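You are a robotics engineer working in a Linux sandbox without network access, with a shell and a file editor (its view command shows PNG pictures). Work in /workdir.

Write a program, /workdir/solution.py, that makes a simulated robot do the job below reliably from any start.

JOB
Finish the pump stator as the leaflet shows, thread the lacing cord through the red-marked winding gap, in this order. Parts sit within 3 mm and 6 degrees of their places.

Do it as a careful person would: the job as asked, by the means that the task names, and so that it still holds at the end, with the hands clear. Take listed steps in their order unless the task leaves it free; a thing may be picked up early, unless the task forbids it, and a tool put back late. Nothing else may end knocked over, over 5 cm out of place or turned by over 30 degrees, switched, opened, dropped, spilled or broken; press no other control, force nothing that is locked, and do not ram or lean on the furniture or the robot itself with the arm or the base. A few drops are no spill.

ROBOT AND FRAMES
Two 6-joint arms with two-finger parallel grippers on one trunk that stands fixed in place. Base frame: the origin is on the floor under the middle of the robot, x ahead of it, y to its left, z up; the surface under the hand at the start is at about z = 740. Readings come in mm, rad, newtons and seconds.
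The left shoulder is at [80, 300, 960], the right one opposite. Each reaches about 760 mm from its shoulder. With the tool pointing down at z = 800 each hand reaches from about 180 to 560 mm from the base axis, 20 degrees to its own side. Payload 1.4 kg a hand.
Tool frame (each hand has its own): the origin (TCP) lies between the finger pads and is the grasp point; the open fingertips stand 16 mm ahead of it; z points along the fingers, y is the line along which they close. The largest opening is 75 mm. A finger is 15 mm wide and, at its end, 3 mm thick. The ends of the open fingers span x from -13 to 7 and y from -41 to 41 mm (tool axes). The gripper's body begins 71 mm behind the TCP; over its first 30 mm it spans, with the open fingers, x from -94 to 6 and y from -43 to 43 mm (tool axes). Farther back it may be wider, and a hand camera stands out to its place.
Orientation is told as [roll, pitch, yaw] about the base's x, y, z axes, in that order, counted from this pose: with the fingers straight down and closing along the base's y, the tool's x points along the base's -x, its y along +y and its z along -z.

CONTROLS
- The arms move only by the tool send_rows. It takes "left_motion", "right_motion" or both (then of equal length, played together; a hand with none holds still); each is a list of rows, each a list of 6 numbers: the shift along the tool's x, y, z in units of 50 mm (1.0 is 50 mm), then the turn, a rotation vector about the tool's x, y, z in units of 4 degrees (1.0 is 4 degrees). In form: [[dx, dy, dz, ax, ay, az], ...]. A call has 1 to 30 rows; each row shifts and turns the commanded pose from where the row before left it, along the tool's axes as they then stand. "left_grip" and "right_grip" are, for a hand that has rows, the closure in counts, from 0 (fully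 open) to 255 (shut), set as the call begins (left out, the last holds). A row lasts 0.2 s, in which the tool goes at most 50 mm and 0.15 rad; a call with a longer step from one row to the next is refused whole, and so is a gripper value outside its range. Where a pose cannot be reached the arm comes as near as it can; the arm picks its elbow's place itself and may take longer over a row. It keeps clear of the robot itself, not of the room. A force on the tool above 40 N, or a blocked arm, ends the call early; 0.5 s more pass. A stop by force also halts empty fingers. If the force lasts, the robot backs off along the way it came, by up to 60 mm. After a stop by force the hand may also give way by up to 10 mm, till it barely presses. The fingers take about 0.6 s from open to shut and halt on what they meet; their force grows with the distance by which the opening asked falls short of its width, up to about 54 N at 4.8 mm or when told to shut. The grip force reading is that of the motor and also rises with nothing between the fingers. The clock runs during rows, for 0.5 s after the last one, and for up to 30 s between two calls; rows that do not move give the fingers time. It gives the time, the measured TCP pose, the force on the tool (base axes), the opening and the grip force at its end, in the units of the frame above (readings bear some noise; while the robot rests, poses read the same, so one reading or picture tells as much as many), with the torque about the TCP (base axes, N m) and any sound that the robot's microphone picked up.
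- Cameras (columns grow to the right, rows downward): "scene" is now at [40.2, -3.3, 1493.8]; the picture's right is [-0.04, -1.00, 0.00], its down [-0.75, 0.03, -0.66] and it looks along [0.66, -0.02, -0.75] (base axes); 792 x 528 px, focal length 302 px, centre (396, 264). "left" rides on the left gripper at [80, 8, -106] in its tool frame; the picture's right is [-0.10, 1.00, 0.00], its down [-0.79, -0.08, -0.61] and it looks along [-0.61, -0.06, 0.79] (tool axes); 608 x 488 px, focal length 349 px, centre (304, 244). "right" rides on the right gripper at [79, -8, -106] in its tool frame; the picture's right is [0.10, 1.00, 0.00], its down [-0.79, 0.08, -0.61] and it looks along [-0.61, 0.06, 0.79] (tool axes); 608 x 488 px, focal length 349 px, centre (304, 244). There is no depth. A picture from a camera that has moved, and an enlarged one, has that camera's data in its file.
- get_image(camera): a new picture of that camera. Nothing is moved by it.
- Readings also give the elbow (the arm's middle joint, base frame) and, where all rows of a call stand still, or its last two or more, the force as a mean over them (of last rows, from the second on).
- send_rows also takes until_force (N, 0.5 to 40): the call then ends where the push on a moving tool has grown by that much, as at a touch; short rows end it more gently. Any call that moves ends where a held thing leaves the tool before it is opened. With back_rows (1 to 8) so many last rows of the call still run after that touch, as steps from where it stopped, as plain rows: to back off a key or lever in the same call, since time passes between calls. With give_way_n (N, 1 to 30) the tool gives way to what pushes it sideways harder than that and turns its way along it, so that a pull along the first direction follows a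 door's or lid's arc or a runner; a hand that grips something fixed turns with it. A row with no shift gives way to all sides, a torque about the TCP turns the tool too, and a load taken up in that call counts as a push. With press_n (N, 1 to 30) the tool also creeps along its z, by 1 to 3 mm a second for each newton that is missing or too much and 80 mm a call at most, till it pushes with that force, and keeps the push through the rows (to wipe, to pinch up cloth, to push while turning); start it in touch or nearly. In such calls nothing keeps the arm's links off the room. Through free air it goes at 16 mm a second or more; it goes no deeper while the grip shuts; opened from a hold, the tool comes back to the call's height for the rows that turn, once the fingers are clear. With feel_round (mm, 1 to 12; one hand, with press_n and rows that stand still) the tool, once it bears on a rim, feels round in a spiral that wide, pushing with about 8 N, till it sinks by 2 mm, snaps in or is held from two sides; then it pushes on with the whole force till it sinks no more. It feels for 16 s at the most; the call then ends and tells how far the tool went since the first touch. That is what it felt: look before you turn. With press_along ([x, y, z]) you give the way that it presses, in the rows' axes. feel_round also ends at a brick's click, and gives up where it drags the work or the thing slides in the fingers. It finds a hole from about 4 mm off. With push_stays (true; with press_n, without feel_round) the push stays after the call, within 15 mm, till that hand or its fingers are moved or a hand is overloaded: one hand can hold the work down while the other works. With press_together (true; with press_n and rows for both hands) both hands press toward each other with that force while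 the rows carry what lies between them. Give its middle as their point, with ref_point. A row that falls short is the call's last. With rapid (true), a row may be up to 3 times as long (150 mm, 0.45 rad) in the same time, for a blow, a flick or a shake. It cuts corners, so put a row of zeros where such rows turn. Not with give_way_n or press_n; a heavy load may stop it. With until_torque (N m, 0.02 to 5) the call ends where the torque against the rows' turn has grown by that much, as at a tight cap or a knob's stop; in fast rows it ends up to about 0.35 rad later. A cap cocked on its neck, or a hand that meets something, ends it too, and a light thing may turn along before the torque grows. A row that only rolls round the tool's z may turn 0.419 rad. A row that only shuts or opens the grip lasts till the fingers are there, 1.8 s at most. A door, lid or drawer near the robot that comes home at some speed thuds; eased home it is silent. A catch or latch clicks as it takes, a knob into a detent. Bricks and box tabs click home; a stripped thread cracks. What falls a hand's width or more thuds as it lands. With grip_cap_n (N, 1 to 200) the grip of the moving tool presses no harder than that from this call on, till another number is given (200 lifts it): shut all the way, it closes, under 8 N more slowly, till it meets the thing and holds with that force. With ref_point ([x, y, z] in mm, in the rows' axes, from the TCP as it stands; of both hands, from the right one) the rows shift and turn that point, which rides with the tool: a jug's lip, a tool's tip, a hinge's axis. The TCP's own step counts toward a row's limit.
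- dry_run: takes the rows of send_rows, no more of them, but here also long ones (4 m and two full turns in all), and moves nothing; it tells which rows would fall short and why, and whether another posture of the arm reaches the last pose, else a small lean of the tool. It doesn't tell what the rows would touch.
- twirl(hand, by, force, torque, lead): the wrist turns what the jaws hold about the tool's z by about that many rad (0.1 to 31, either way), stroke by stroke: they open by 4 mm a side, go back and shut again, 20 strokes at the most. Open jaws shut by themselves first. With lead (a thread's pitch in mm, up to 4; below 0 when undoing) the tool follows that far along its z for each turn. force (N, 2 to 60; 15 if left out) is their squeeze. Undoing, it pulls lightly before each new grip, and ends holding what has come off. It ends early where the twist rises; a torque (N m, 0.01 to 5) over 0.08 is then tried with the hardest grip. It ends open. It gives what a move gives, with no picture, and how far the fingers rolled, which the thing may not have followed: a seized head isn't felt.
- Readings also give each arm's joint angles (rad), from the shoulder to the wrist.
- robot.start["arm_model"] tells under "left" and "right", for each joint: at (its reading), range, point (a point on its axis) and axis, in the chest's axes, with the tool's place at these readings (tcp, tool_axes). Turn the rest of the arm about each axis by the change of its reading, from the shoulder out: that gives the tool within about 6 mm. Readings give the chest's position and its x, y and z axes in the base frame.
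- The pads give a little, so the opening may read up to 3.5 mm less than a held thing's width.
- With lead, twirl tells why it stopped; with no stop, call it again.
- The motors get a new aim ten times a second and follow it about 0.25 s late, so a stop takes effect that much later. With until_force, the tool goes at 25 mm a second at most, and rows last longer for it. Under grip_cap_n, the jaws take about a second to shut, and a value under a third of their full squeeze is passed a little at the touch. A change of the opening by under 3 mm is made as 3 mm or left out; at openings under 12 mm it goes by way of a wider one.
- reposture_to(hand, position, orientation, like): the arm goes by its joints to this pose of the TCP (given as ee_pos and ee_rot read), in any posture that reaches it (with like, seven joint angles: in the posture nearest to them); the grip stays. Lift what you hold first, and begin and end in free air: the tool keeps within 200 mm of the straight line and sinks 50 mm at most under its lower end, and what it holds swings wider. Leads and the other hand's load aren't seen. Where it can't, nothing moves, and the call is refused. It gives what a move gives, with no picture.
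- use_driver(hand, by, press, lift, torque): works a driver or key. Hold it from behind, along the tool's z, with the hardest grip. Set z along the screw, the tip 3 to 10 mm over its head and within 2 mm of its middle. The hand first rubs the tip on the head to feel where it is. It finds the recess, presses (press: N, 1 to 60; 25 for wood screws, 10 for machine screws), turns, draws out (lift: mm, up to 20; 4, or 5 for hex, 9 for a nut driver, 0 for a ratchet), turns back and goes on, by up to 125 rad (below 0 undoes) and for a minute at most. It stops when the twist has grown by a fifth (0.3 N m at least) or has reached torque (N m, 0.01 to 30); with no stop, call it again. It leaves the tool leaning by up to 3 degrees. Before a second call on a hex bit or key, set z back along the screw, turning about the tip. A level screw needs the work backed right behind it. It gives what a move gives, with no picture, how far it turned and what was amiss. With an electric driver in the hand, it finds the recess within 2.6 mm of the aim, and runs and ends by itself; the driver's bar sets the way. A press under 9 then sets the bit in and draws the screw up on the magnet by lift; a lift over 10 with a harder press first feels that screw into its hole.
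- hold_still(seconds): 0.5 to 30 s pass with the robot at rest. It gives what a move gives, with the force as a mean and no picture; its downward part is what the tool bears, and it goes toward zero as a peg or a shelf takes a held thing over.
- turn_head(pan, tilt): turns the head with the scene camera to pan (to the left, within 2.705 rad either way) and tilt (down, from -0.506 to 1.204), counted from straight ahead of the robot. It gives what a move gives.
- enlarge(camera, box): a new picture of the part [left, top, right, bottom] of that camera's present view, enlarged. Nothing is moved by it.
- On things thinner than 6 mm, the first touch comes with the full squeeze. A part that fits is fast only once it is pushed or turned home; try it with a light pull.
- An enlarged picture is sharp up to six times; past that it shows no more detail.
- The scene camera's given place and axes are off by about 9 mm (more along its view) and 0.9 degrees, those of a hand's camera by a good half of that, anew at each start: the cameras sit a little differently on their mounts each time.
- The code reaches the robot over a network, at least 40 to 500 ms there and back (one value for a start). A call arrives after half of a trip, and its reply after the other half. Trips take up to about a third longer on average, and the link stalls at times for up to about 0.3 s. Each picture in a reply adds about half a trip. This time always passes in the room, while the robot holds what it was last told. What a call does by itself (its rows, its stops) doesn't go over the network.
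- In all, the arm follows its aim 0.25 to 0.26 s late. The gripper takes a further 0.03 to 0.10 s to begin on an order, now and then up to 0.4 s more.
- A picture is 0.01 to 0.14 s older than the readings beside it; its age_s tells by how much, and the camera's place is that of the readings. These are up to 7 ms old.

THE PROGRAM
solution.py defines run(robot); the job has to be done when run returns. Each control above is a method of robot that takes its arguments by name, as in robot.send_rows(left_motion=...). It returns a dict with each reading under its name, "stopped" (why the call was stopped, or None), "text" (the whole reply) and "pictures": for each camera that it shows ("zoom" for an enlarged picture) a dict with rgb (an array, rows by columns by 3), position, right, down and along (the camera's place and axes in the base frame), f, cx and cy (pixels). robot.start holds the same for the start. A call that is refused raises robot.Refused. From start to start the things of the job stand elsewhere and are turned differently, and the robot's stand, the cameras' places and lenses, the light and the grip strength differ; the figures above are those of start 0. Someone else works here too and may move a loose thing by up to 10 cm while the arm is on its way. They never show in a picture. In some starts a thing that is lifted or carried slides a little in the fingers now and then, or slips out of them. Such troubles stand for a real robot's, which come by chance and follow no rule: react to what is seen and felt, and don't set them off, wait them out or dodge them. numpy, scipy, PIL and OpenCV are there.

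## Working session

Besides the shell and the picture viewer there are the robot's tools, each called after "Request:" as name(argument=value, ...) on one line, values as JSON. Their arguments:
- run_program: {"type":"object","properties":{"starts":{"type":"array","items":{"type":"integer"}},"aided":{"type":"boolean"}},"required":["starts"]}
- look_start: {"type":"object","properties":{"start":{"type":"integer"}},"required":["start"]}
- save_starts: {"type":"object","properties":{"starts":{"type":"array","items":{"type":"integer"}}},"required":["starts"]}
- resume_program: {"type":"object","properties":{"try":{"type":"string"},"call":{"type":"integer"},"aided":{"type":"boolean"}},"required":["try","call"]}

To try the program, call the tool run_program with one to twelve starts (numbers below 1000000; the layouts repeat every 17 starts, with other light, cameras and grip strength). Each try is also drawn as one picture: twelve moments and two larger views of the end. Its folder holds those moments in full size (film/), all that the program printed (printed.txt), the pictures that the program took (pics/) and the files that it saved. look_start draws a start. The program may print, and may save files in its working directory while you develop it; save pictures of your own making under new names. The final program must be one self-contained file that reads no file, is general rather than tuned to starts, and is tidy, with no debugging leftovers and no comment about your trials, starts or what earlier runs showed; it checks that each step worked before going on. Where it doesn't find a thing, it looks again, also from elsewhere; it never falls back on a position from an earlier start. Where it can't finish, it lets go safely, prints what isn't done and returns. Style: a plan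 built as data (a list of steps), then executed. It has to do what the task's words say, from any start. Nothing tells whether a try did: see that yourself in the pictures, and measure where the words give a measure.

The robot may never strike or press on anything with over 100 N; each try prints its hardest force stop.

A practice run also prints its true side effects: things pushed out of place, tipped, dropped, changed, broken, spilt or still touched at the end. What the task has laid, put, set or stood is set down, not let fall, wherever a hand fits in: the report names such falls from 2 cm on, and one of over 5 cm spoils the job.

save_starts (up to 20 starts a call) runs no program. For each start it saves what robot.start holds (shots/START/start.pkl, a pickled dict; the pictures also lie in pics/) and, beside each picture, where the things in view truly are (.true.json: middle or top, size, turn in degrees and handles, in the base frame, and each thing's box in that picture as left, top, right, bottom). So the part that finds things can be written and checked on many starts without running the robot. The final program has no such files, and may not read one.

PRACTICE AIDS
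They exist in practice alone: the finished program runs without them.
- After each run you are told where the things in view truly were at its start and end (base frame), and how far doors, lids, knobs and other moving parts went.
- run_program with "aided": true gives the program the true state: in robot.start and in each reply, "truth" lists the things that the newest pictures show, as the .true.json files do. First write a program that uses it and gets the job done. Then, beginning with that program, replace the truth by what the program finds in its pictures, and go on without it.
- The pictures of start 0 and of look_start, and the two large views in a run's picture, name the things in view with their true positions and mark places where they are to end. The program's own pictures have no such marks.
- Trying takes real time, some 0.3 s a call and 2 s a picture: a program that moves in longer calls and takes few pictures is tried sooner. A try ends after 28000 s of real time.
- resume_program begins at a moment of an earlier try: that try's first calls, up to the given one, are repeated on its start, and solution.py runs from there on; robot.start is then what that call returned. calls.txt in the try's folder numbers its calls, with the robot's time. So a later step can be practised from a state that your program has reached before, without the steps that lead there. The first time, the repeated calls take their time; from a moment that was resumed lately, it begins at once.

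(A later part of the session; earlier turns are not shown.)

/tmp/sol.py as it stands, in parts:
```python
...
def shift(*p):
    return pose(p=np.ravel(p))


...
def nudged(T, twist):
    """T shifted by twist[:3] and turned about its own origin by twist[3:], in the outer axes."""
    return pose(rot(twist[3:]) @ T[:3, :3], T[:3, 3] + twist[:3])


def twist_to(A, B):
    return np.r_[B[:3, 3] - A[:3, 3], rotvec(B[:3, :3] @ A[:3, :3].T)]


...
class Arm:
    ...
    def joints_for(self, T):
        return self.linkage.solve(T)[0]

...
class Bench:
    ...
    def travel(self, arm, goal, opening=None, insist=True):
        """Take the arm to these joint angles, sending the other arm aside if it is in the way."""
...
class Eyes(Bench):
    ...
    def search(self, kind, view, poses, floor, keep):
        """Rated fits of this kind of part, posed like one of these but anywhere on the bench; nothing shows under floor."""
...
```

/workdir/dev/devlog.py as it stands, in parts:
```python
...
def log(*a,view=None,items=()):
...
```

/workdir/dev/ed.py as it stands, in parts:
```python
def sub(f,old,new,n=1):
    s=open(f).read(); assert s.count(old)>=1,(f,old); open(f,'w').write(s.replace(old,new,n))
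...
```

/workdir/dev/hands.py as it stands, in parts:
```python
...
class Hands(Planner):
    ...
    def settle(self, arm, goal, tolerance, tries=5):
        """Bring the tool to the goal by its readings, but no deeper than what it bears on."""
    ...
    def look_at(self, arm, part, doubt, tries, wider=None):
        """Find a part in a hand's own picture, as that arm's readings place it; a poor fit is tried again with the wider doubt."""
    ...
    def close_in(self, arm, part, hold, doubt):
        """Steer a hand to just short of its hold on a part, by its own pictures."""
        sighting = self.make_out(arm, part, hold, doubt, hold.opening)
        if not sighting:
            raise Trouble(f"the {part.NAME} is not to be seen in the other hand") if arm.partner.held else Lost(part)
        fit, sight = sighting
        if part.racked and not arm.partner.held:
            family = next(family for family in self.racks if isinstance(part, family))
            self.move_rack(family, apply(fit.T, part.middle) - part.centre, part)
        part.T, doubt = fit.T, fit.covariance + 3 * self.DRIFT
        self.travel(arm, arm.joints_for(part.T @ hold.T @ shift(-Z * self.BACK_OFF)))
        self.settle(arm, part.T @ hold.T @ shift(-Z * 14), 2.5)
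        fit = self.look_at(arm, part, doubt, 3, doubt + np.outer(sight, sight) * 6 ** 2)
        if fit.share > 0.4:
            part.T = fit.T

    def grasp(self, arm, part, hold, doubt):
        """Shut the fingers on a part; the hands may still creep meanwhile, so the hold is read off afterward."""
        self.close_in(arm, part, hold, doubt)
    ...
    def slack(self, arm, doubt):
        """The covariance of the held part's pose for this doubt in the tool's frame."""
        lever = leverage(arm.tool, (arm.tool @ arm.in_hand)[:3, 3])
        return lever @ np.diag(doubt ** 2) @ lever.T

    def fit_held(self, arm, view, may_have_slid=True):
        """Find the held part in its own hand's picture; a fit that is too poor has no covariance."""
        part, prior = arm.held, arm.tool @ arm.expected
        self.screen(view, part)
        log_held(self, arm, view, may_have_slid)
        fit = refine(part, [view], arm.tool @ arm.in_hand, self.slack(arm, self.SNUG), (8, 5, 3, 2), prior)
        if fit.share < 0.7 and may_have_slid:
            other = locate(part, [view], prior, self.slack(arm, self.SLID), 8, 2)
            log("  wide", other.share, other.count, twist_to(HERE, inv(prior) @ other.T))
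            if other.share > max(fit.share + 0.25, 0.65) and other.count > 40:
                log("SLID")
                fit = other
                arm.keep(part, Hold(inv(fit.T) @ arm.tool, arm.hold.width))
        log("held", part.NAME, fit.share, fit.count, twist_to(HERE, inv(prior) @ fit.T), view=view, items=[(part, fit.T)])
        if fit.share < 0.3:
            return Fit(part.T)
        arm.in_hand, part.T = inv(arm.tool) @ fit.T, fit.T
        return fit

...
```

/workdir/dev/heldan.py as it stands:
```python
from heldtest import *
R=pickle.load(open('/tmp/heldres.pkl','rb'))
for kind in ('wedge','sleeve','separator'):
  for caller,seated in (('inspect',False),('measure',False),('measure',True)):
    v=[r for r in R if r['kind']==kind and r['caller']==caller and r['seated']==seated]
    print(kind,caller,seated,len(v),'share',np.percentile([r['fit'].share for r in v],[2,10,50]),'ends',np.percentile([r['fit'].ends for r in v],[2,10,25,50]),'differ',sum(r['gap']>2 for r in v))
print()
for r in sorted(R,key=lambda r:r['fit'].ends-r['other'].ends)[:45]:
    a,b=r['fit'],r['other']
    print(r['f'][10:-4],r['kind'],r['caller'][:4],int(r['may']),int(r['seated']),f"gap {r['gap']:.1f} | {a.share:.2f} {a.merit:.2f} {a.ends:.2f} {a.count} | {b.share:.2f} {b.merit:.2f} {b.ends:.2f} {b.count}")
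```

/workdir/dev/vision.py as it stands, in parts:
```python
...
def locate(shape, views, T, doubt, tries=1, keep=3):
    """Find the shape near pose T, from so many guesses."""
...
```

```bash
cd /workdir/dev; ./py heldan.py 2>&1 | head -10; du -sh /workdir/* /workdir/runs/* 2>/dev/null | sort -h | tail -8; cat rep173.py
```

```text
wedge inspect False 92 share [0.73 0.9  0.99] ends [0.19 0.85 0.88 0.9 ] differ 6
wedge measure False 72 share [0.87 0.93 0.99] ends [0.53 0.77 0.84 0.87] differ 8
wedge measure True 368 share [0.   0.68 0.84] ends [0.   0.55 0.77 0.81] differ 46
sleeve inspect False 36 share [0.54 0.73 0.95] ends [0.44 0.7  0.83 0.88] differ 4
sleeve measure False 45 share [0.61 0.72 0.87] ends [0.61 0.68 0.74 0.83] differ 4
sleeve measure True 219 share [0.67 0.75 0.95] ends [0.62 0.74 0.81 0.86] differ 19
separator inspect False 56 share [0.35 0.58 0.91] ends [0.12 0.28 0.51 0.66] differ 23
separator measure False 37 share [0.43 0.65 0.87] ends [0.19 0.34 0.52 0.66] differ 8
separator measure True 173 share [0.45 0.68 0.9 ] ends [0.   0.   0.   0.49] differ 21

4.0K	/workdir/pics
4.0K	/workdir/solution.py
1.3M	/workdir/start0
2.5M	/workdir/dev
78M	/workdir/shots
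1.2G	/workdir/runs
import devlog,pickle,json,cv2,builtins,traceback,sys
builtins.traceback=traceback
devlog.STATE['offline']=True
from job import *
from sheet import sheet
R='/workdir/runs/043_start173/pics/'
start=pickle.load(open('/workdir/shots/173/start.pkl','rb'))
class Rb: pass
rb=Rb(); rb.start=start
fresh=Job(rb)
job=devlog.restore(rb,'044_start173',6,Job)
def pic(n):
    d=json.load(open(R+f'{n:03d}_zoom.json')); d['rgb']=cv2.imread(R+f'{n:03d}_zoom.png')[:,:,::-1].copy(); return d
def at(k,n):
    arm=job.arms[k]; p=pic(n)
    arm.read=arm.on_base.solve(View(p).told@inv(fresh.arms[k].mount))[0]; arm.told=arm.read.copy()
    v=View(p,arm.camera); v.arm=arm; return v
if __name__=='__main__':
    ims=[]
    for k,ns in ((0,(10,13,17,21)),(1,(25,29,32,36))):
        for g,n in enumerate(ns):
            job.arms[k].untrim(); job.arms[k].opening=0
            v=at(k,n); job.sight_stator(v,30 if g<3 else 10)
            if k: ims.append(devlog.overlay(v,[(job.stator,HERE)]))
        job.arms[k].untrim(); job.arms[k].read=job.parked(job.arms[k])-job.arms[k].offsets
    ref=pickle.load(open('/workdir/runs/044_start173/cp/45.pkl','rb'))
    arm=job.arms[1]; job.parts=ref.parts; job.racks=ref.racks
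    for a in 'held hold in_hand expected opening'.split(): setattr(arm,a,getattr(ref.arms[1],a))
    seat=Slot(56.25)
    for n in (62,70,76,78,80,83,91,96):
        job.photo=lambda *a,n=n: at(1,n)
        at(1,n); job.measure(arm,seat); print(n,seat.offset(arm.held.T)[0]-seat.STROKE,seat.offset(arm.held.T)[1])
        v=at(1,n); ims.append(devlog.overlay(v,[(job.stator,HERE),(arm.held,arm.held.T)]))
    sheet(ims,'/tmp/s.png',4,None,0.75)
```

```bash
cd /workdir/runs; ls -d 04[4-9]* | tr '\n' ' '; du -sh 049_start188/* 043_start173/* 044_start173/*; grep -n "look .*yellow" -B3 -A14 049_start188/log.txt | cut -c1-200 | head -60
```

```text
044_start173 046_start173 047_start173 048_start173 049_start187 049_start188 049_start189 049_start190 049_start191 049_start193 049_start194 049_start195 049_start197 049_start198 049_start201 049_start202 16K	049_start188/calls.txt
2.7M	049_start188/film
1.3M	049_start188/film.png
96K	049_start188/log.txt
41M	049_start188/ov
0	049_start188/printed.txt
4.0K	049_start188/solution.py
16K	043_start173/calls.txt
2.8M	043_start173/film
1.4M	043_start173/film.png
14M	043_start173/pics
4.0K	043_start173/printed.txt
128K	043_start173/solution.py
4.0K	044_start173/calls.txt
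3.6M	044_start173/cp
2.9M	044_start173/film
1.4M	044_start173/film.png
12K	044_start173/log.txt
20M	044_start173/ov
0	044_start173/printed.txt
4.0K	044_start173/solution.py
791- 1326 c486 t938 chain 1.87 [('right', 15)] 3.00 
792- 1326 c486 t938 vantage right 1.00 1 [-103.34  111.86   90.78] 
793- 1333 c486 t938 route [0, 9, 1] 2.61 10.33 25 
794: 1341 c488 t951 look right yellow sleeve 0.65 66 [-9.17 -3.18 -4.34  0.22  0.5   0.08] [2.46 3.22 1.9 ] [ov261]
795- 1341 c488 t951 vantage right 1.00 1 [-181.32  118.34   90.29] 
796- 1341 c488 t951 route [0, 1] 1.30 14 25 
797: 1346 c490 t955 look right yellow sleeve 0.89 88 [ 3.28 -7.25 -7.76 -0.44  0.69  0.42] [4.03 2.77 1.56] [ov262]
798- 1350 c490 t955 route [0, 48, 1] 1.59 8.94 25 
799- 1354 c492 t963   settle [-1.27 -4.4  -5.52] [-1.78  4.1   4.54] 
800- 1356 c493 t965   settle [-1.27 -4.12 -5.52] [-2.14  3.62  2.91] 
801- 1357 c494 t966   settle [-1.77 -3.63 -4.92] [-2.72  7.33  6.82] 
802- 1358 c495 t968   settle [-1.87 -3.56 -5.06] [-0.97  8.03  5.31] 
803- 1359 c496 t970   settle [-1.76 -3.21 -4.99] [-0.98  8.99  5.48] 
804- 1363 c498 t971   wide 0.34 -> 0.21 12 [-15.45   9.46   6.61   0.41   0.32   0.76] 
805: 1363 c498 t971 look right yellow sleeve 0.34 21 [15.35 -7.93 -5.31 -0.67  0.29 -1.96] [1.04 2.22 1.58] [ov263]
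806- 1365 c499 t974   settle [  0.7  -15.2  -11.09] [-7.58  6.74  7.47] 
807- 1366 c500 t976   settle [  0.61 -13.23 -10.77] [-6.59 14.29 10.5 ] 
808- 1368 c501 t977   settle [-1.19 25.69 -8.07] [-1.18  1.42  2.97] 
809- 1369 c502 t979   settle [0.47 2.87 5.52] [-2.13 -0.9   0.74] 
810- 1370 c503 t981   settle [0.94 0.63 4.45] [-0.55 -0.82 -1.04] 
811- 1371 c504 t982 closing False [ 2.55 -1.62  1.41  0.46  0.53 -0.59] 
812- 1373 c505 t984 closed 5.20 [ 2.31 -8.68  2.66  1.42  0.28 -1.64] [-0.63 -1.2  -0.23] 
813- 1377 c507 t987   wide 0.70 43 [-6.02 -0.32  3.11 -0.22  5.37  0.15] 
814- 1377 c507 t987 SLID 
815- 1377 c507 t987 held yellow sleeve 0.70 43 [-6.02 -0.32  3.11 -0.22  5.37  0.15] [ov264]
816- 1384 c507 t987 chain 1.74 [('right', 40)] 3.00 
817- 1386 c507 t987 route [0, 1] 2.57 14 25 
818- 1396 c508 t998 CHECKPOINT 508 approach 
819- 1399 c508 t998 vantage left 0.33 41 [-189.04  184.39   97.9 ] 
```

```bash
cd /workdir/runs; grep -h "^.\{0,14\} look " 049_*/log.txt | awk '{ $1=""; print }' | cut -c1-60 | /workdir/dev/py -c "
import sys,re,collections,numpy as np
d=collections.defaultdict(list)
for l in sys.stdin:
    m=re.search(r'look (\w+) ([a-z ]+?) ([0-9.]+) (\d+)',l)
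    if m: d[m[2]].append(float(m[3]))
for k,v in d.items(): print(k,len(v),np.round(np.percentile(v,[0,3,10,25,50]),2))
"; cat /workdir/dev/py
```

```text
slot wedge 62 [0.48 0.59 0.75 0.9  0.97]
#!/bin/bash
OMP_NUM_THREADS=1 PYTHONPATH=/workdir/dev:$PYTHONPATH exec python3 "$@"
```

```bash
cd /workdir/dev; cat sheet.py ov.py; ./py -c "
from sheet import sheet
import cv2
ims=[cv2.imread(f'/workdir/runs/049_start188/ov/{n}.jpg') for n in (261,262,263,264)]
import numpy as np
h=420
ims=[cv2.resize(i,(int(i.shape[1]*h/i.shape[0]),h)) for i in ims]
w=max(i.shape[1] for i in ims)
ims=[np.pad(i,((0,0),(0,w-i.shape[1]),(0,0))) for i in ims]
cv2.imwrite('/tmp/s.png',np.vstack([np.hstack(ims[:2]),np.hstack(ims[2:])]))
"; sed -n 735,792p /workdir/runs/049_start188/log.txt | grep -E "look|closed|=====" | cut -c1-200; grep -n "look .*sleeve" /workdir/runs/049_*/log.txt | cut -c1-190 | sed 's/.workdir.runs.049_start//; s/.log.txt//' | head -100
```

```text
import sys,pickle,cv2,numpy as np
def sheet(ims,out,cols=2,labels=None,scale=1):
    H=max(i.shape[0] for i in ims); W=max(i.shape[1] for i in ims)
    rows=(len(ims)+cols-1)//cols; m=np.zeros((rows*H,cols*W,3),np.uint8)
    for k,i in enumerate(ims):
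        i=np.ascontiguousarray(i).copy()
        if labels: cv2.putText(i,str(labels[k]),(4,18),0,0.6,(255,255,0),2)
        m[k//cols*H:k//cols*H+i.shape[0],k%cols*W:k%cols*W+i.shape[1]]=i
    if scale!=1: m=cv2.resize(m,None,fx=scale,fy=scale,interpolation=cv2.INTER_AREA)
    cv2.imwrite(out,m[:,:,::-1])
if __name__=='__main__':
    P=pickle.load(open(sys.argv[1]+'/pics.pkl','rb'))
    if len(sys.argv)==2:
        for i,p in enumerate(P): print(i,p['cam'],p['tag'],p['rgb'].shape,p['f'])
    else:
        idx=[int(a) for a in sys.argv[2].split(',')]
        sheet([P[i]['rgb'] if P[i]['cam']=='scene' else P[i]['rgb'][::-1,::-1] for i in idx],'/tmp/s.png',int(sys.argv[3]) if len(sys.argv)>3 else 2,idx,float(sys.argv[4]) if len(sys.argv)>4 else 1)
import sys,cv2
from sheet import sheet
run=sys.argv[1]; idx=[int(a) for a in sys.argv[2].split(',')]
sheet([cv2.imread(f'/workdir/runs/{run}/ov/{i:03d}.jpg')[:,:,::-1] for i in idx],'/tmp/s.png',int(sys.argv[3]) if len(sys.argv)>3 else 2,idx,float(sys.argv[4]) if len(sys.argv)>4 else 1)
 1314 c486 t938 ===== 15 yellow sleeve on its lead cpu 189 MB 151 
187:781: 1329 c509 t942 look right red sleeve 0.86 69 [ 3.03 -3.26 -3.49 -0.89 -0.07 -0.15] [3.25 0.17 0.82] [ov239]
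187:786: 1337 c513 t948 look right red sleeve 0.67 52 [-4.34  0.85  1.02  0.12  0.9  -0.27] [1.65 1.03 0.45] [ov240]
187:862: 1464 c559 t1028 look right yellow sleeve 0.95 74 [ 1.8  -0.24 -4.97 -0.41 -0.18 -0.27] [4.71 0.65 1.34] [ov267]
187:866: 1469 c563 t1034 look right yellow sleeve 0.80 61 [-8.01 -0.34  2.23  0.11  0.47 -0.13] [1.49 1.08 0.46] [ov268]
187:954: 1622 c617 t1120 look right blue sleeve 0.99 145 [-6.24 -1.46 -1.17 -0.08  0.77 -0.02] [0.64 0.43 0.82] [ov303]
187:958: 1631 c621 t1128 look right blue sleeve 0.87 68 [ 0.46  1.86 -1.28 -0.17  0.37  0.05] [1.34 0.18 0.08] [ov304]
188:716: 1198 c441 t859 look right red sleeve 0.96 96 [ 1.25 -2.41 -6.53  0.26  1.38 -0.05] [2.84 0.81 0.9 ] [ov233]
188:720: 1205 c444 t865 look right red sleeve 0.65 48 [-7.46  4.46  2.66 -0.67 -0.22 -0.1 ] [1.83 0.63 0.13] [ov234]
188:794: 1341 c488 t951 look right yellow sleeve 0.65 66 [-9.17 -3.18 -4.34  0.22  0.5   0.08] [2.46 3.22 1.9 ] [ov261]
188:797: 1346 c490 t955 look right yellow sleeve 0.89 88 [ 3.28 -7.25 -7.76 -0.44  0.69  0.42] [4.03 2.77 1.56] [ov262]
188:805: 1363 c498 t971 look right yellow sleeve 0.34 21 [15.35 -7.93 -5.31 -0.67  0.29 -1.96] [1.04 2.22 1.58] [ov263]
188:954: 1684 c586 t1134 look right blue sleeve 0.96 101 [-10.68   7.33  -3.9   -1.05  -0.08   0.05] [1.64 1.34 0.96] [ov323]
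188:958: 1692 c589 t1140 look right blue sleeve 0.66 50 [-2.22  3.54  0.6   0.72  0.78 -0.5 ] [1.66 0.19 0.1 ] [ov324]
189:685: 1056 c423 t734 look right red sleeve 0.98 110 [-0.26 -3.18 -0.05 -0.27  0.51 -0.01] [0.61 0.49 0.5 ] [ov215]
189:688: 1061 c426 t739 look right red sleeve 1.00 105 [ 0.27  0.87 -0.37 -0.26 -0.05 -0.14] [0.39 0.08 0.08] [ov216]
189:805: 1241 c497 t847 look right yellow sleeve 0.91 130 [ 0.26 -1.12 -0.73 -0.25  0.64  0.14] [1.05 0.72 1.17] [ov264]
189:808: 1245 c500 t853 look right yellow sleeve 0.78 83 [-0.08  1.57  0.5  -0.07 -0.11 -0.04] [0.39 0.13 0.08] [ov265]
189:897: 1379 c552 t929 look right blue sleeve 0.94 134 [-2.91 -0.49 -0.29  0.26  1.14 -0.05] [0.72 0.68 0.97] [ov303]
189:901: 1385 c556 t936 look right blue sleeve 0.98 107 [ 0.27  1.33  0.17 -0.12 -0.31 -0.07] [0.13 0.35 0.11] [ov304]
190:805: 1443 c531 t1054 look right red sleeve 0.84 90 [ 0.14 -0.93 -1.8   0.75  0.3  -0.06] [1.84 1.23 0.73] [ov238]
190:808: 1449 c534 t1061 look right red sleeve 1.00 78 [ 0.57  1.6  -0.1  -0.3   0.12  0.2 ] [1.37 0.11 0.22] [ov239]
190:893: 1610 c586 t1150 look right yellow sleeve 0.86 70 [ 1.55  4.25 -3.18  0.31  0.7  -0.07] [1.79 3.29 1.05] [ov274]
190:896: 1617 c589 t1156 look right yellow sleeve 0.91 71 [-1.63 -1.79  0.95  0.32 -0.17  0.01] [1.27 0.77 0.39] [ov275]
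190:982: 1779 c640 t1233 look right blue sleeve 0.92 98 [-1.98 -4.54 -2.26 -0.03  0.13  0.1 ] [1.75 1.19 0.94] [ov313]
190:985: 1784 c643 t1239 look right blue sleeve 1.00 78 [-0.58  1.98  0.22  0.42  0.51  0.05] [1.48 0.14 0.09] [ov314]
191:647:  930 c394 t667 look right red sleeve 0.97 72 [ 6.38 -3.47 -5.   -0.34  0.34  0.1 ] [3.67 1.18 0.83] [ov196]
191:650:  934 c397 t673 look right red sleeve 0.93 71 [-3.93  2.78  1.41  0.26  0.84 -0.21] [1.5  0.53 0.26] [ov197]
191:725: 1065 c443 t747 look right yellow sleeve 0.95 98 [-2.14 -3.72 -4.94  0.26  1.14  0.14] [2.75 2.   1.4 ] [ov224]
191:728: 1069 c446 t752 look right yellow sleeve 0.88 67 [-3.71  2.08  1.85  0.18 -0.07  0.26] [1.01 1.62 0.3 ] [ov225]
191:801: 1161 c487 t812 look right blue sleeve 0.89 96 [-4.09  3.78 -2.94  0.65 -0.04 -0.  ] [1.83 1.39 1.01] [ov251]
191:804: 1164 c490 t818 look right blue sleeve 0.99 75 [ 1.93  2.58 -0.78 -0.48  0.24 -0.12] [1.61 0.17 0.09] [ov252]
193:742: 1196 c473 t857 look right red sleeve 0.97 74 [ 1.68 -3.51 -4.01 -0.49  0.34 -0.1 ] [2.57 0.49 0.44] [ov227]
193:745: 1200 c476 t863 look right red sleeve 1.00 76 [-4.05  2.3   1.   -0.11  0.16 -0.71] [1.02 0.72 0.31] [ov228]
193:831: 1335 c528 t945 look right yellow sleeve 1.00 105 [-1.15 -1.47 -4.04 -0.52 -0.49 -0.21] [2.37 0.51 1.3 ] [ov263]
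193:834: 1341 c531 t952 look right yellow sleeve 0.99 75 [-3.64  2.59  1.1   0.14  1.01 -0.53] [1.08 0.75 0.22] [ov264]
193:935: 1510 c593 t1044 look right blue sleeve 1.00 109 [-2.73  0.32 -2.01 -0.7   0.17 -0.04] [1.88 0.99 1.12] [ov311]
193:939: 1516 c597 t1051 look right blue sleeve 1.00 78 [-0.78  0.24 -0.04  0.06  0.58  0.01] [0.77 1.16 0.14] [ov312]
194:656: 1054 c403 t736 look left red sleeve 0.92 101 [ 5.67 -7.7   8.32 -0.74  0.8  -0.06] [0.73 0.41 0.34] [ov200]
194:659: 1058 c406 t741 look left red sleeve 0.88 96 [-4.83  1.56  1.44 -0.65 -0.71 -0.38] [0.19 0.41 0.14] [ov201]
194:772: 1259 c474 t849 look right yellow sleeve 0.94 74 [-6.37 14.02 -4.39 -0.08 -0.05 -0.11] [2.32 0.94 0.63] [ov249]
194:775: 1263 c477 t855 look right yellow sleeve 0.90 70 [-4.7  -0.56  1.79  0.01 -0.27 -0.65] [1.12 1.33 0.39] [ov250]
194:850: 1391 c523 t936 look left blue sleeve 0.96 133 [  2.37 -11.97   8.23   1.7    0.08  -0.03] [0.09 1.   0.71] [ov277]
194:853: 1395 c526 t941 look left blue sleeve 1.00 110 [-2.45 -0.09  0.62 -1.22  0.78 -0.22] [0.16 0.3  0.15] [ov278]
195:732: 1104 c461 t787 look right red sleeve 0.81 91 [ 1.35 -3.35 -0.39 -0.02  0.11 -0.15] [0.81 0.41 0.46] [ov231]
195:735: 1108 c464 t792 look right red sleeve 0.96 77 [ 1.04  1.52 -0.82  0.43  0.92 -0.3 ] [1.23 0.14 0.21] [ov232]
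195:813: 1221 c510 t863 look right yellow sleeve 0.96 136 [-1.73 -3.11 -0.21  1.63  2.16  0.07] [0.71 0.8  0.9 ] [ov263]
195:816: 1226 c513 t870 look right yellow sleeve 0.90 92 [-0.42  1.63  0.04 -0.34 -1.11  0.21] [0.15 0.4  0.07] [ov264]
195:891: 1338 c558 t940 look right blue sleeve 0.92 130 [ 1.   -0.83 -1.04  1.38  2.13  0.12] [0.97 1.06 1.25] [ov291]
195:895: 1343 c562 t946 look right blue sleeve 0.86 94 [-1.43  2.83  0.49 -0.65 -1.26  0.22] [0.17 0.47 0.16] [ov292]
197:689: 1083 c434 t795 look right red sleeve 0.87 127 [-4.83 -4.15 -0.47  0.    1.1   0.09] [1.03 1.19 1.7 ] [ov210]
197:693: 1088 c438 t803 look right red sleeve 1.00 38 [ 0.36  0.04  0.11  0.01 -0.11  0.01] [0.12 1.3  0.16] [ov211]
197:768: 1204 c485 t886 look right yellow sleeve 0.79 86 [ 1.37 -3.28 -2.94 -0.11  1.66 -0.19] [1.64 2.39 1.92] [ov238]
197:772: 1210 c489 t893 look right yellow sleeve 0.96 69 [-1.84  3.92  3.35  0.35  0.22 -0.19] [0.11 0.54 0.11] [ov239]
197:883: 1384 c556 t1007 look right blue sleeve 0.92 134 [-2.49  3.77 -0.18  0.11  1.32  0.09] [0.66 0.8  1.26] [ov283]
197:887: 1390 c560 t1015 look right blue sleeve 1.00 109 [ 0.54  1.09 -0.2  -0.1  -0.33  0.13] [0.07 0.33 0.1 ] [ov284]
198:704: 1051 c446 t768 look right red sleeve 0.94 97 [ 4.72  0.95 -4.17 -0.45  1.08 -0.23] [2.22 1.56 1.06] [ov210]
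198:708: 1057 c449 t773 look right red sleeve 0.63 64 [-2.6  -2.41  4.16  0.14 -0.07 -0.43] [1.01 0.15 0.1 ] [ov211]
198:786: 1170 c496 t848 look right yellow sleeve 0.88 95 [-2.3  -8.29 -3.31  0.16  0.84 -0.04] [2.53 1.99 1.45] [ov242]
198:789: 1174 c499 t854 look right yellow sleeve 0.71 71 [-4.7   5.22  3.27 -0.47 -0.27 -0.02] [0.46 0.15 0.07] [ov243]
198:862: 1284 c543 t924 look right blue sleeve 0.97 142 [-6.12  4.2   0.37  0.09  0.94  0.  ] [0.51 0.89 1.03] [ov270]
198:868: 1290 c549 t933 look right blue sleeve 1.00 110 [-0.13 -0.16 -0.01 -0.03 -0.18  0.1 ] [0.07 0.33 0.11] [ov271]
201:902: 1649 c576 t1188 look right red sleeve 0.95 72 [-1.83 -1.54 -3.83 -0.44  0.36  0.03] [2.1  1.37 0.61] [ov295]
201:905: 1655 c579 t1195 look right red sleeve 0.97 76 [-1.92  2.81  1.42  0.08  0.29 -0.04] [1.28 0.12 0.25] [ov296]
201:983: 1816 c626 t1283 look right yellow sleeve 0.91 95 [ 0.11 -0.72 -4.88 -0.73 -0.12  0.01] [2.31 1.4  1.02] [ov327]
201:987: 1822 c630 t1291 look right yellow sleeve 0.97 76 [-2.81  3.57  2.07  0.34  0.54 -0.21] [1.52 0.18 0.32] [ov328]
201:1073: 1953 c681 t1378 look right blue sleeve 0.74 80 [-4.16 -0.72 -3.03 -0.83  0.31 -0.04] [1.53 1.5  1.36] [ov363]
201:1077: 1958 c685 t1385 look right blue sleeve 1.00 78 [-0.79  0.97  0.54  0.45  0.88  0.  ] [0.4  1.35 0.09] [ov364]
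202:741: 1288 c454 t958 look right red sleeve 0.87 89 [ 5.34  2.86 -4.68 -0.01  0.71 -0.04] [2.1  2.12 0.95] [ov250]
202:745: 1294 c458 t966 look right red sleeve 0.92 72 [-1.68 -3.69  3.03  0.16 -0.01 -0.19] [1.65 0.49 0.16] [ov251]
202:818: 1444 c502 t1060 look right yellow sleeve 0.97 77 [ 0.77  1.46 -4.23  0.62  0.62  0.11] [1.93 1.74 0.72] [ov278]
202:821: 1449 c505 t1067 look right yellow sleeve 1.00 80 [-2.61 -4.77  3.08 -0.3   0.36  0.23] [1.4  0.13 0.26] [ov279]
202:903: 1602 c555 t1166 look right blue sleeve 0.91 100 [-5.49 -6.4  -1.76 -0.09  0.24  0.03] [1.8  1.35 0.98] [ov310]
202:906: 1609 c558 t1173 look right blue sleeve 0.88 69 [-0.58  1.87 -0.06 -0.02  0.18 -0.13] [1.57 0.2  0.09] [ov311]
```

View /tmp/s.png

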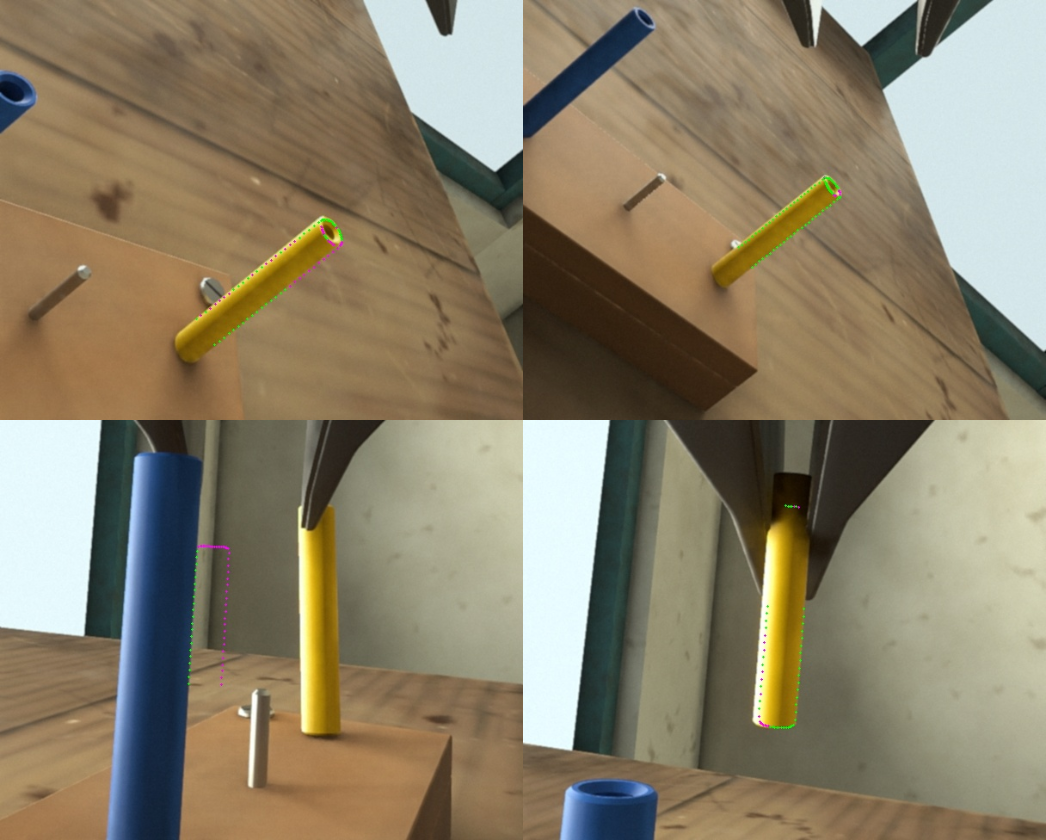

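```bash
cd /workdir/dev; mkdir -p bak/c15; cp *.py bak/c15/; cat ed.py; ./py - <<'E'
from ed import *
sub('hands.py','''        self.travel(arm, arm.joints_for(part.T @ hold.T @ shift(-Z * self.BACK_OFF)))
        self.settle(arm, part.T @ hold.T @ shift(-Z * 14), 2.5)
        fit = self.look_at(arm, part, doubt, 3, doubt + np.outer(sight, sight) * 6 ** 2)
''','''        self.travel(arm, arm.joints_for(part.T @ hold.T @ shift(-Z * self.BACK_OFF)))
        # One picture leaves the distance in doubt, so that is settled from here before the fingers come near.
        fit = self.look_at(arm, part, doubt, 3, doubt + np.outer(sight, sight) * 11 ** 2)
        if fit.share > 0.7:
            part.T = nudged(part.T, sight * (twist_to(part.T, fit.T) @ sight))
        self.settle(arm, part.T @ hold.T @ shift(-Z * 14), 2.5)
        fit = self.look_at(arm, part, doubt, 3, doubt + np.outer(sight, sight) * 6 ** 2)
''')
sub('hands.py','''        if fit.share < 0.7 and may_have_slid:
            other = locate(part, [view], prior, self.slack(arm, self.SLID), 8, 2)
            log("  wide", other.share, other.count, twist_to(HERE, inv(prior) @ other.T))
            if other.share > max(fit.share + 0.25, 0.65) and other.count > 40:
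                log("SLID")''','''        if min(fit.share, fit.ends) < 0.7 and may_have_slid:
            other = locate(part, [view], prior, self.slack(arm, self.SLID), 8, 2)
            log("  wide", fit.share, fit.ends, "->", other.share, other.ends, other.count, twist_to(HERE, inv(prior) @ other.T))
            gain = other.share - fit.share + max(other.ends - fit.ends - 0.1, 0)
            if gain > 0.25 and other.share > 0.65 and other.count > 40:
                log("SLID")''')
sub('hands.py','log("held", part.NAME, fit.share, fit.count,','log("held", part.NAME, fit.share, fit.ends, fit.count,')
E
./py rep173.py 2>&1 | cut -c1-170 | grep -v stator | tail -40
```

```text
def sub(f,old,new,n=1):
    s=open(f).read(); assert s.count(old)>=1,(f,old); open(f,'w').write(s.replace(old,new,n))
def cut(f,a,b,new):
    s=open(f).read(); i=s.index(a); j=s.index(b,i) if b else len(s); open(f,'w').write(s[:i]+new+s[j:])
   17 c6 t0   wide 0.81 0.53 -> 1.00 0.90 99 [ 2.65 -0.3   5.36 -0.1  -2.04 -0.25] 
   17 c6 t0 SLID 
   17 c6 t0 held slot wedge 1.00 0.90 99 [ 2.65 -0.3   5.36 -0.1  -2.04 -0.25] 
62 44.731094837504045 [ 5.66 -0.16  0.  ]
   18 c6 t0   wide 0.71 0.62 -> 0.72 0.63 71 [-0.57 -0.    0.15  0.03  1.33 -0.07] 
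   18 c6 t0 held slot wedge 0.71 0.62 70 [-0.3  -0.    0.09  0.03  0.26 -0.03] 
70 17.499018315646694 [-0.92  4.07  0.  ]
   19 c6 t0 held slot wedge 0.78 0.71 77 [-0.38 -0.01  0.08  0.03  0.32 -0.04] 
76 11.660321362204343 [0.74 4.42 0.  ]
   20 c6 t0   wide 0.70 0.64 -> 0.71 0.65 70 [-0.71 -0.    0.14  0.02  1.6  -0.05] 
   20 c6 t0 held slot wedge 0.70 0.64 69 [-0.36  0.    0.06  0.03  0.31 -0.03] 
78 10.975732682587534 [1.98 5.01 0.  ]
   21 c6 t0   wide 0.72 0.58 -> 0.72 0.58 71 [-0.63 -0.01  0.14  0.01  1.43 -0.04] 
   21 c6 t0 held slot wedge 0.72 0.58 71 [-0.3   0.    0.07  0.03  0.26 -0.03] 
80 10.686557457193608 [1.87 4.75 0.  ]
   22 c6 t0   wide 0.68 0.56 -> 0.73 0.57 72 [-2.3  -0.1   0.15 -0.13  2.61  0.06] 
   22 c6 t0 held slot wedge 0.68 0.56 67 [-0.54  0.01  0.08  0.03  0.4  -0.01] 
83 11.485130542939004 [2.11 3.48 0.  ]
   23 c6 t0   wide 0.64 0.83 -> 0.66 0.83 50 [ 0.38  0.02  0.16  0.05  0.1  -0.05] 
   23 c6 t0 held slot wedge 0.64 0.83 49 [ 0.16  0.01  0.13  0.04 -0.1  -0.03] 
91 -0.1952070266353516 [4.18 5.12 0.  ]
   24 c6 t0 held slot wedge 0.72 0.83 42 [ 0.36 -0.05  0.15 -0.03 -0.21 -0.02] 
96 -1.2773687432101752 [4.52 5.67 0.  ]
```

View /tmp/s.png

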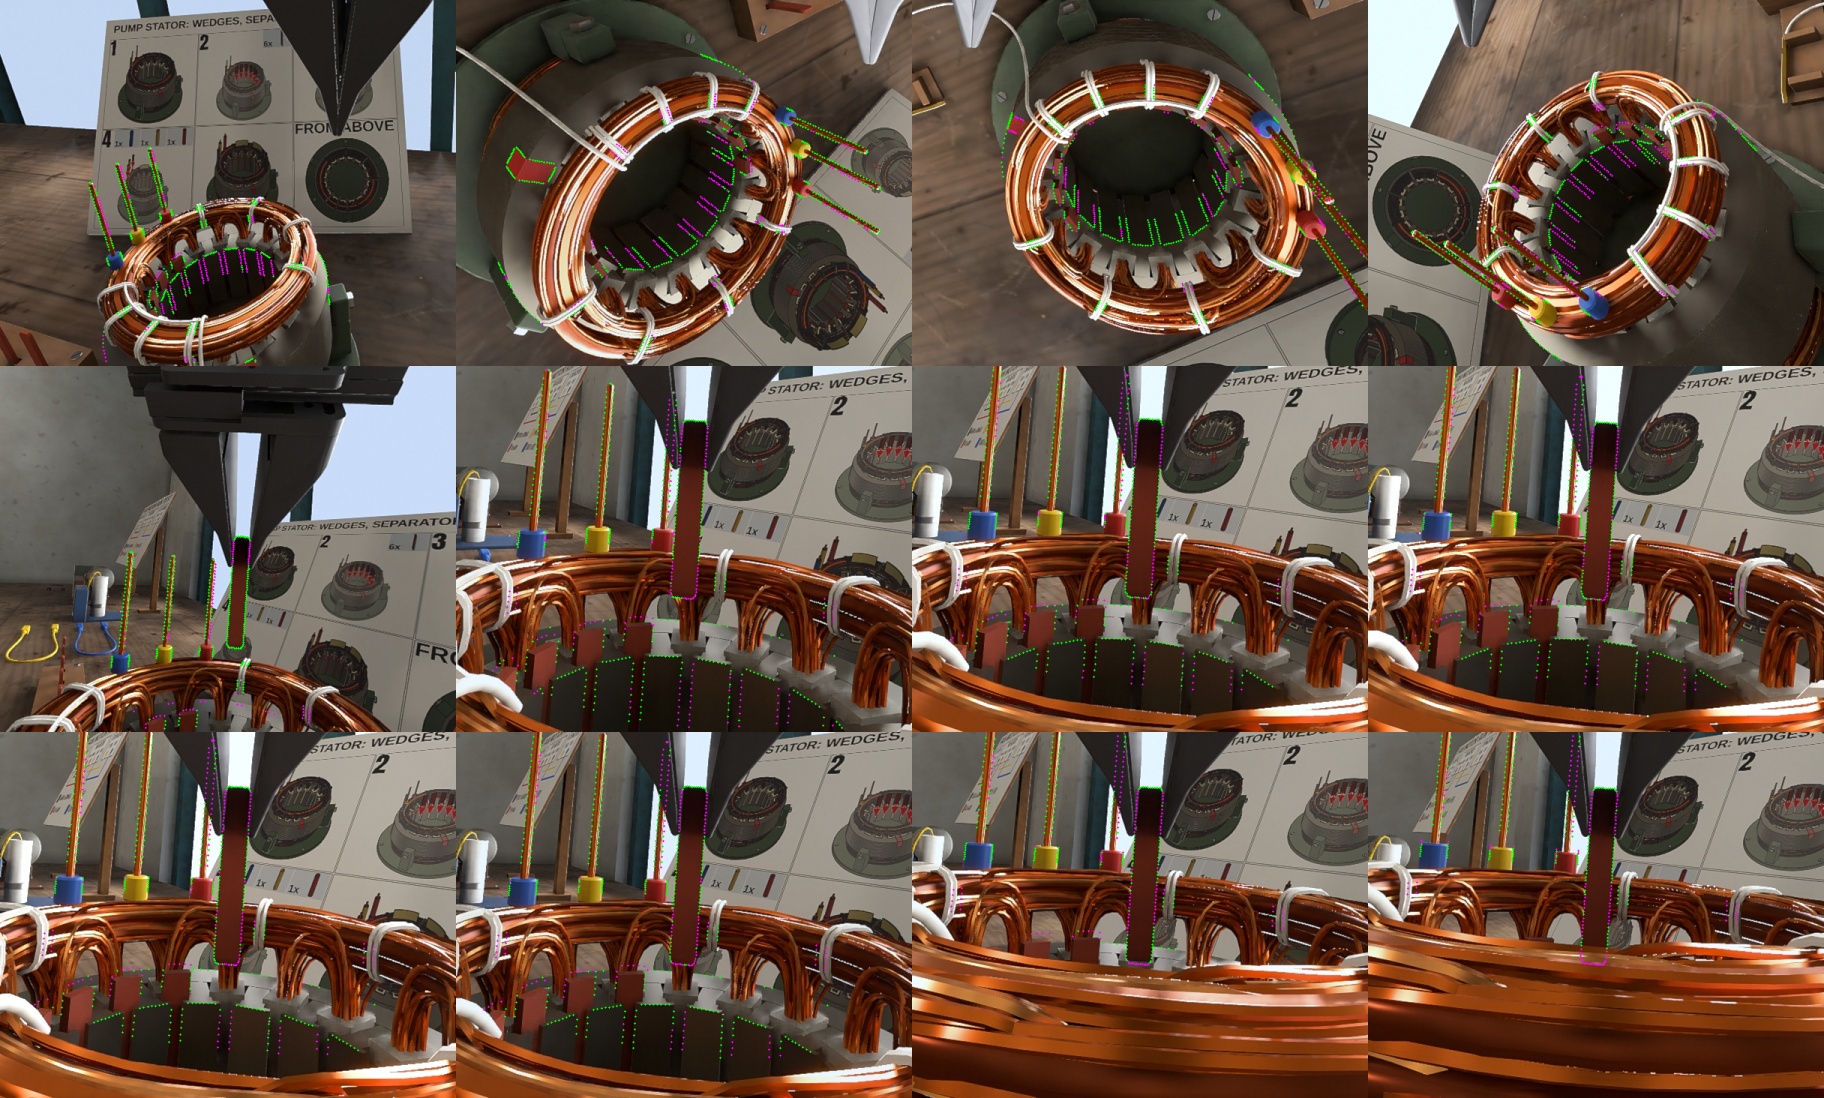

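```bash
cd /workdir; rm -rf runs/049_*/{ov,cp,pics,held} runs/04[678]_*/{ov,cp,pics}; du -sh runs; du -sh runs/* | sort -h | tail -3; echo '{"all":{"limit":9000,"light":1,"before":"Slot.ALONE=0"}}' > dev/drive.json; cat solution.py
```

```text
689M	runs
21M	runs/041_start186
25M	runs/007_start16
27M	runs/044_start173
import sys
sys.path.insert(0,'/workdir/dev')
from drive import run
```

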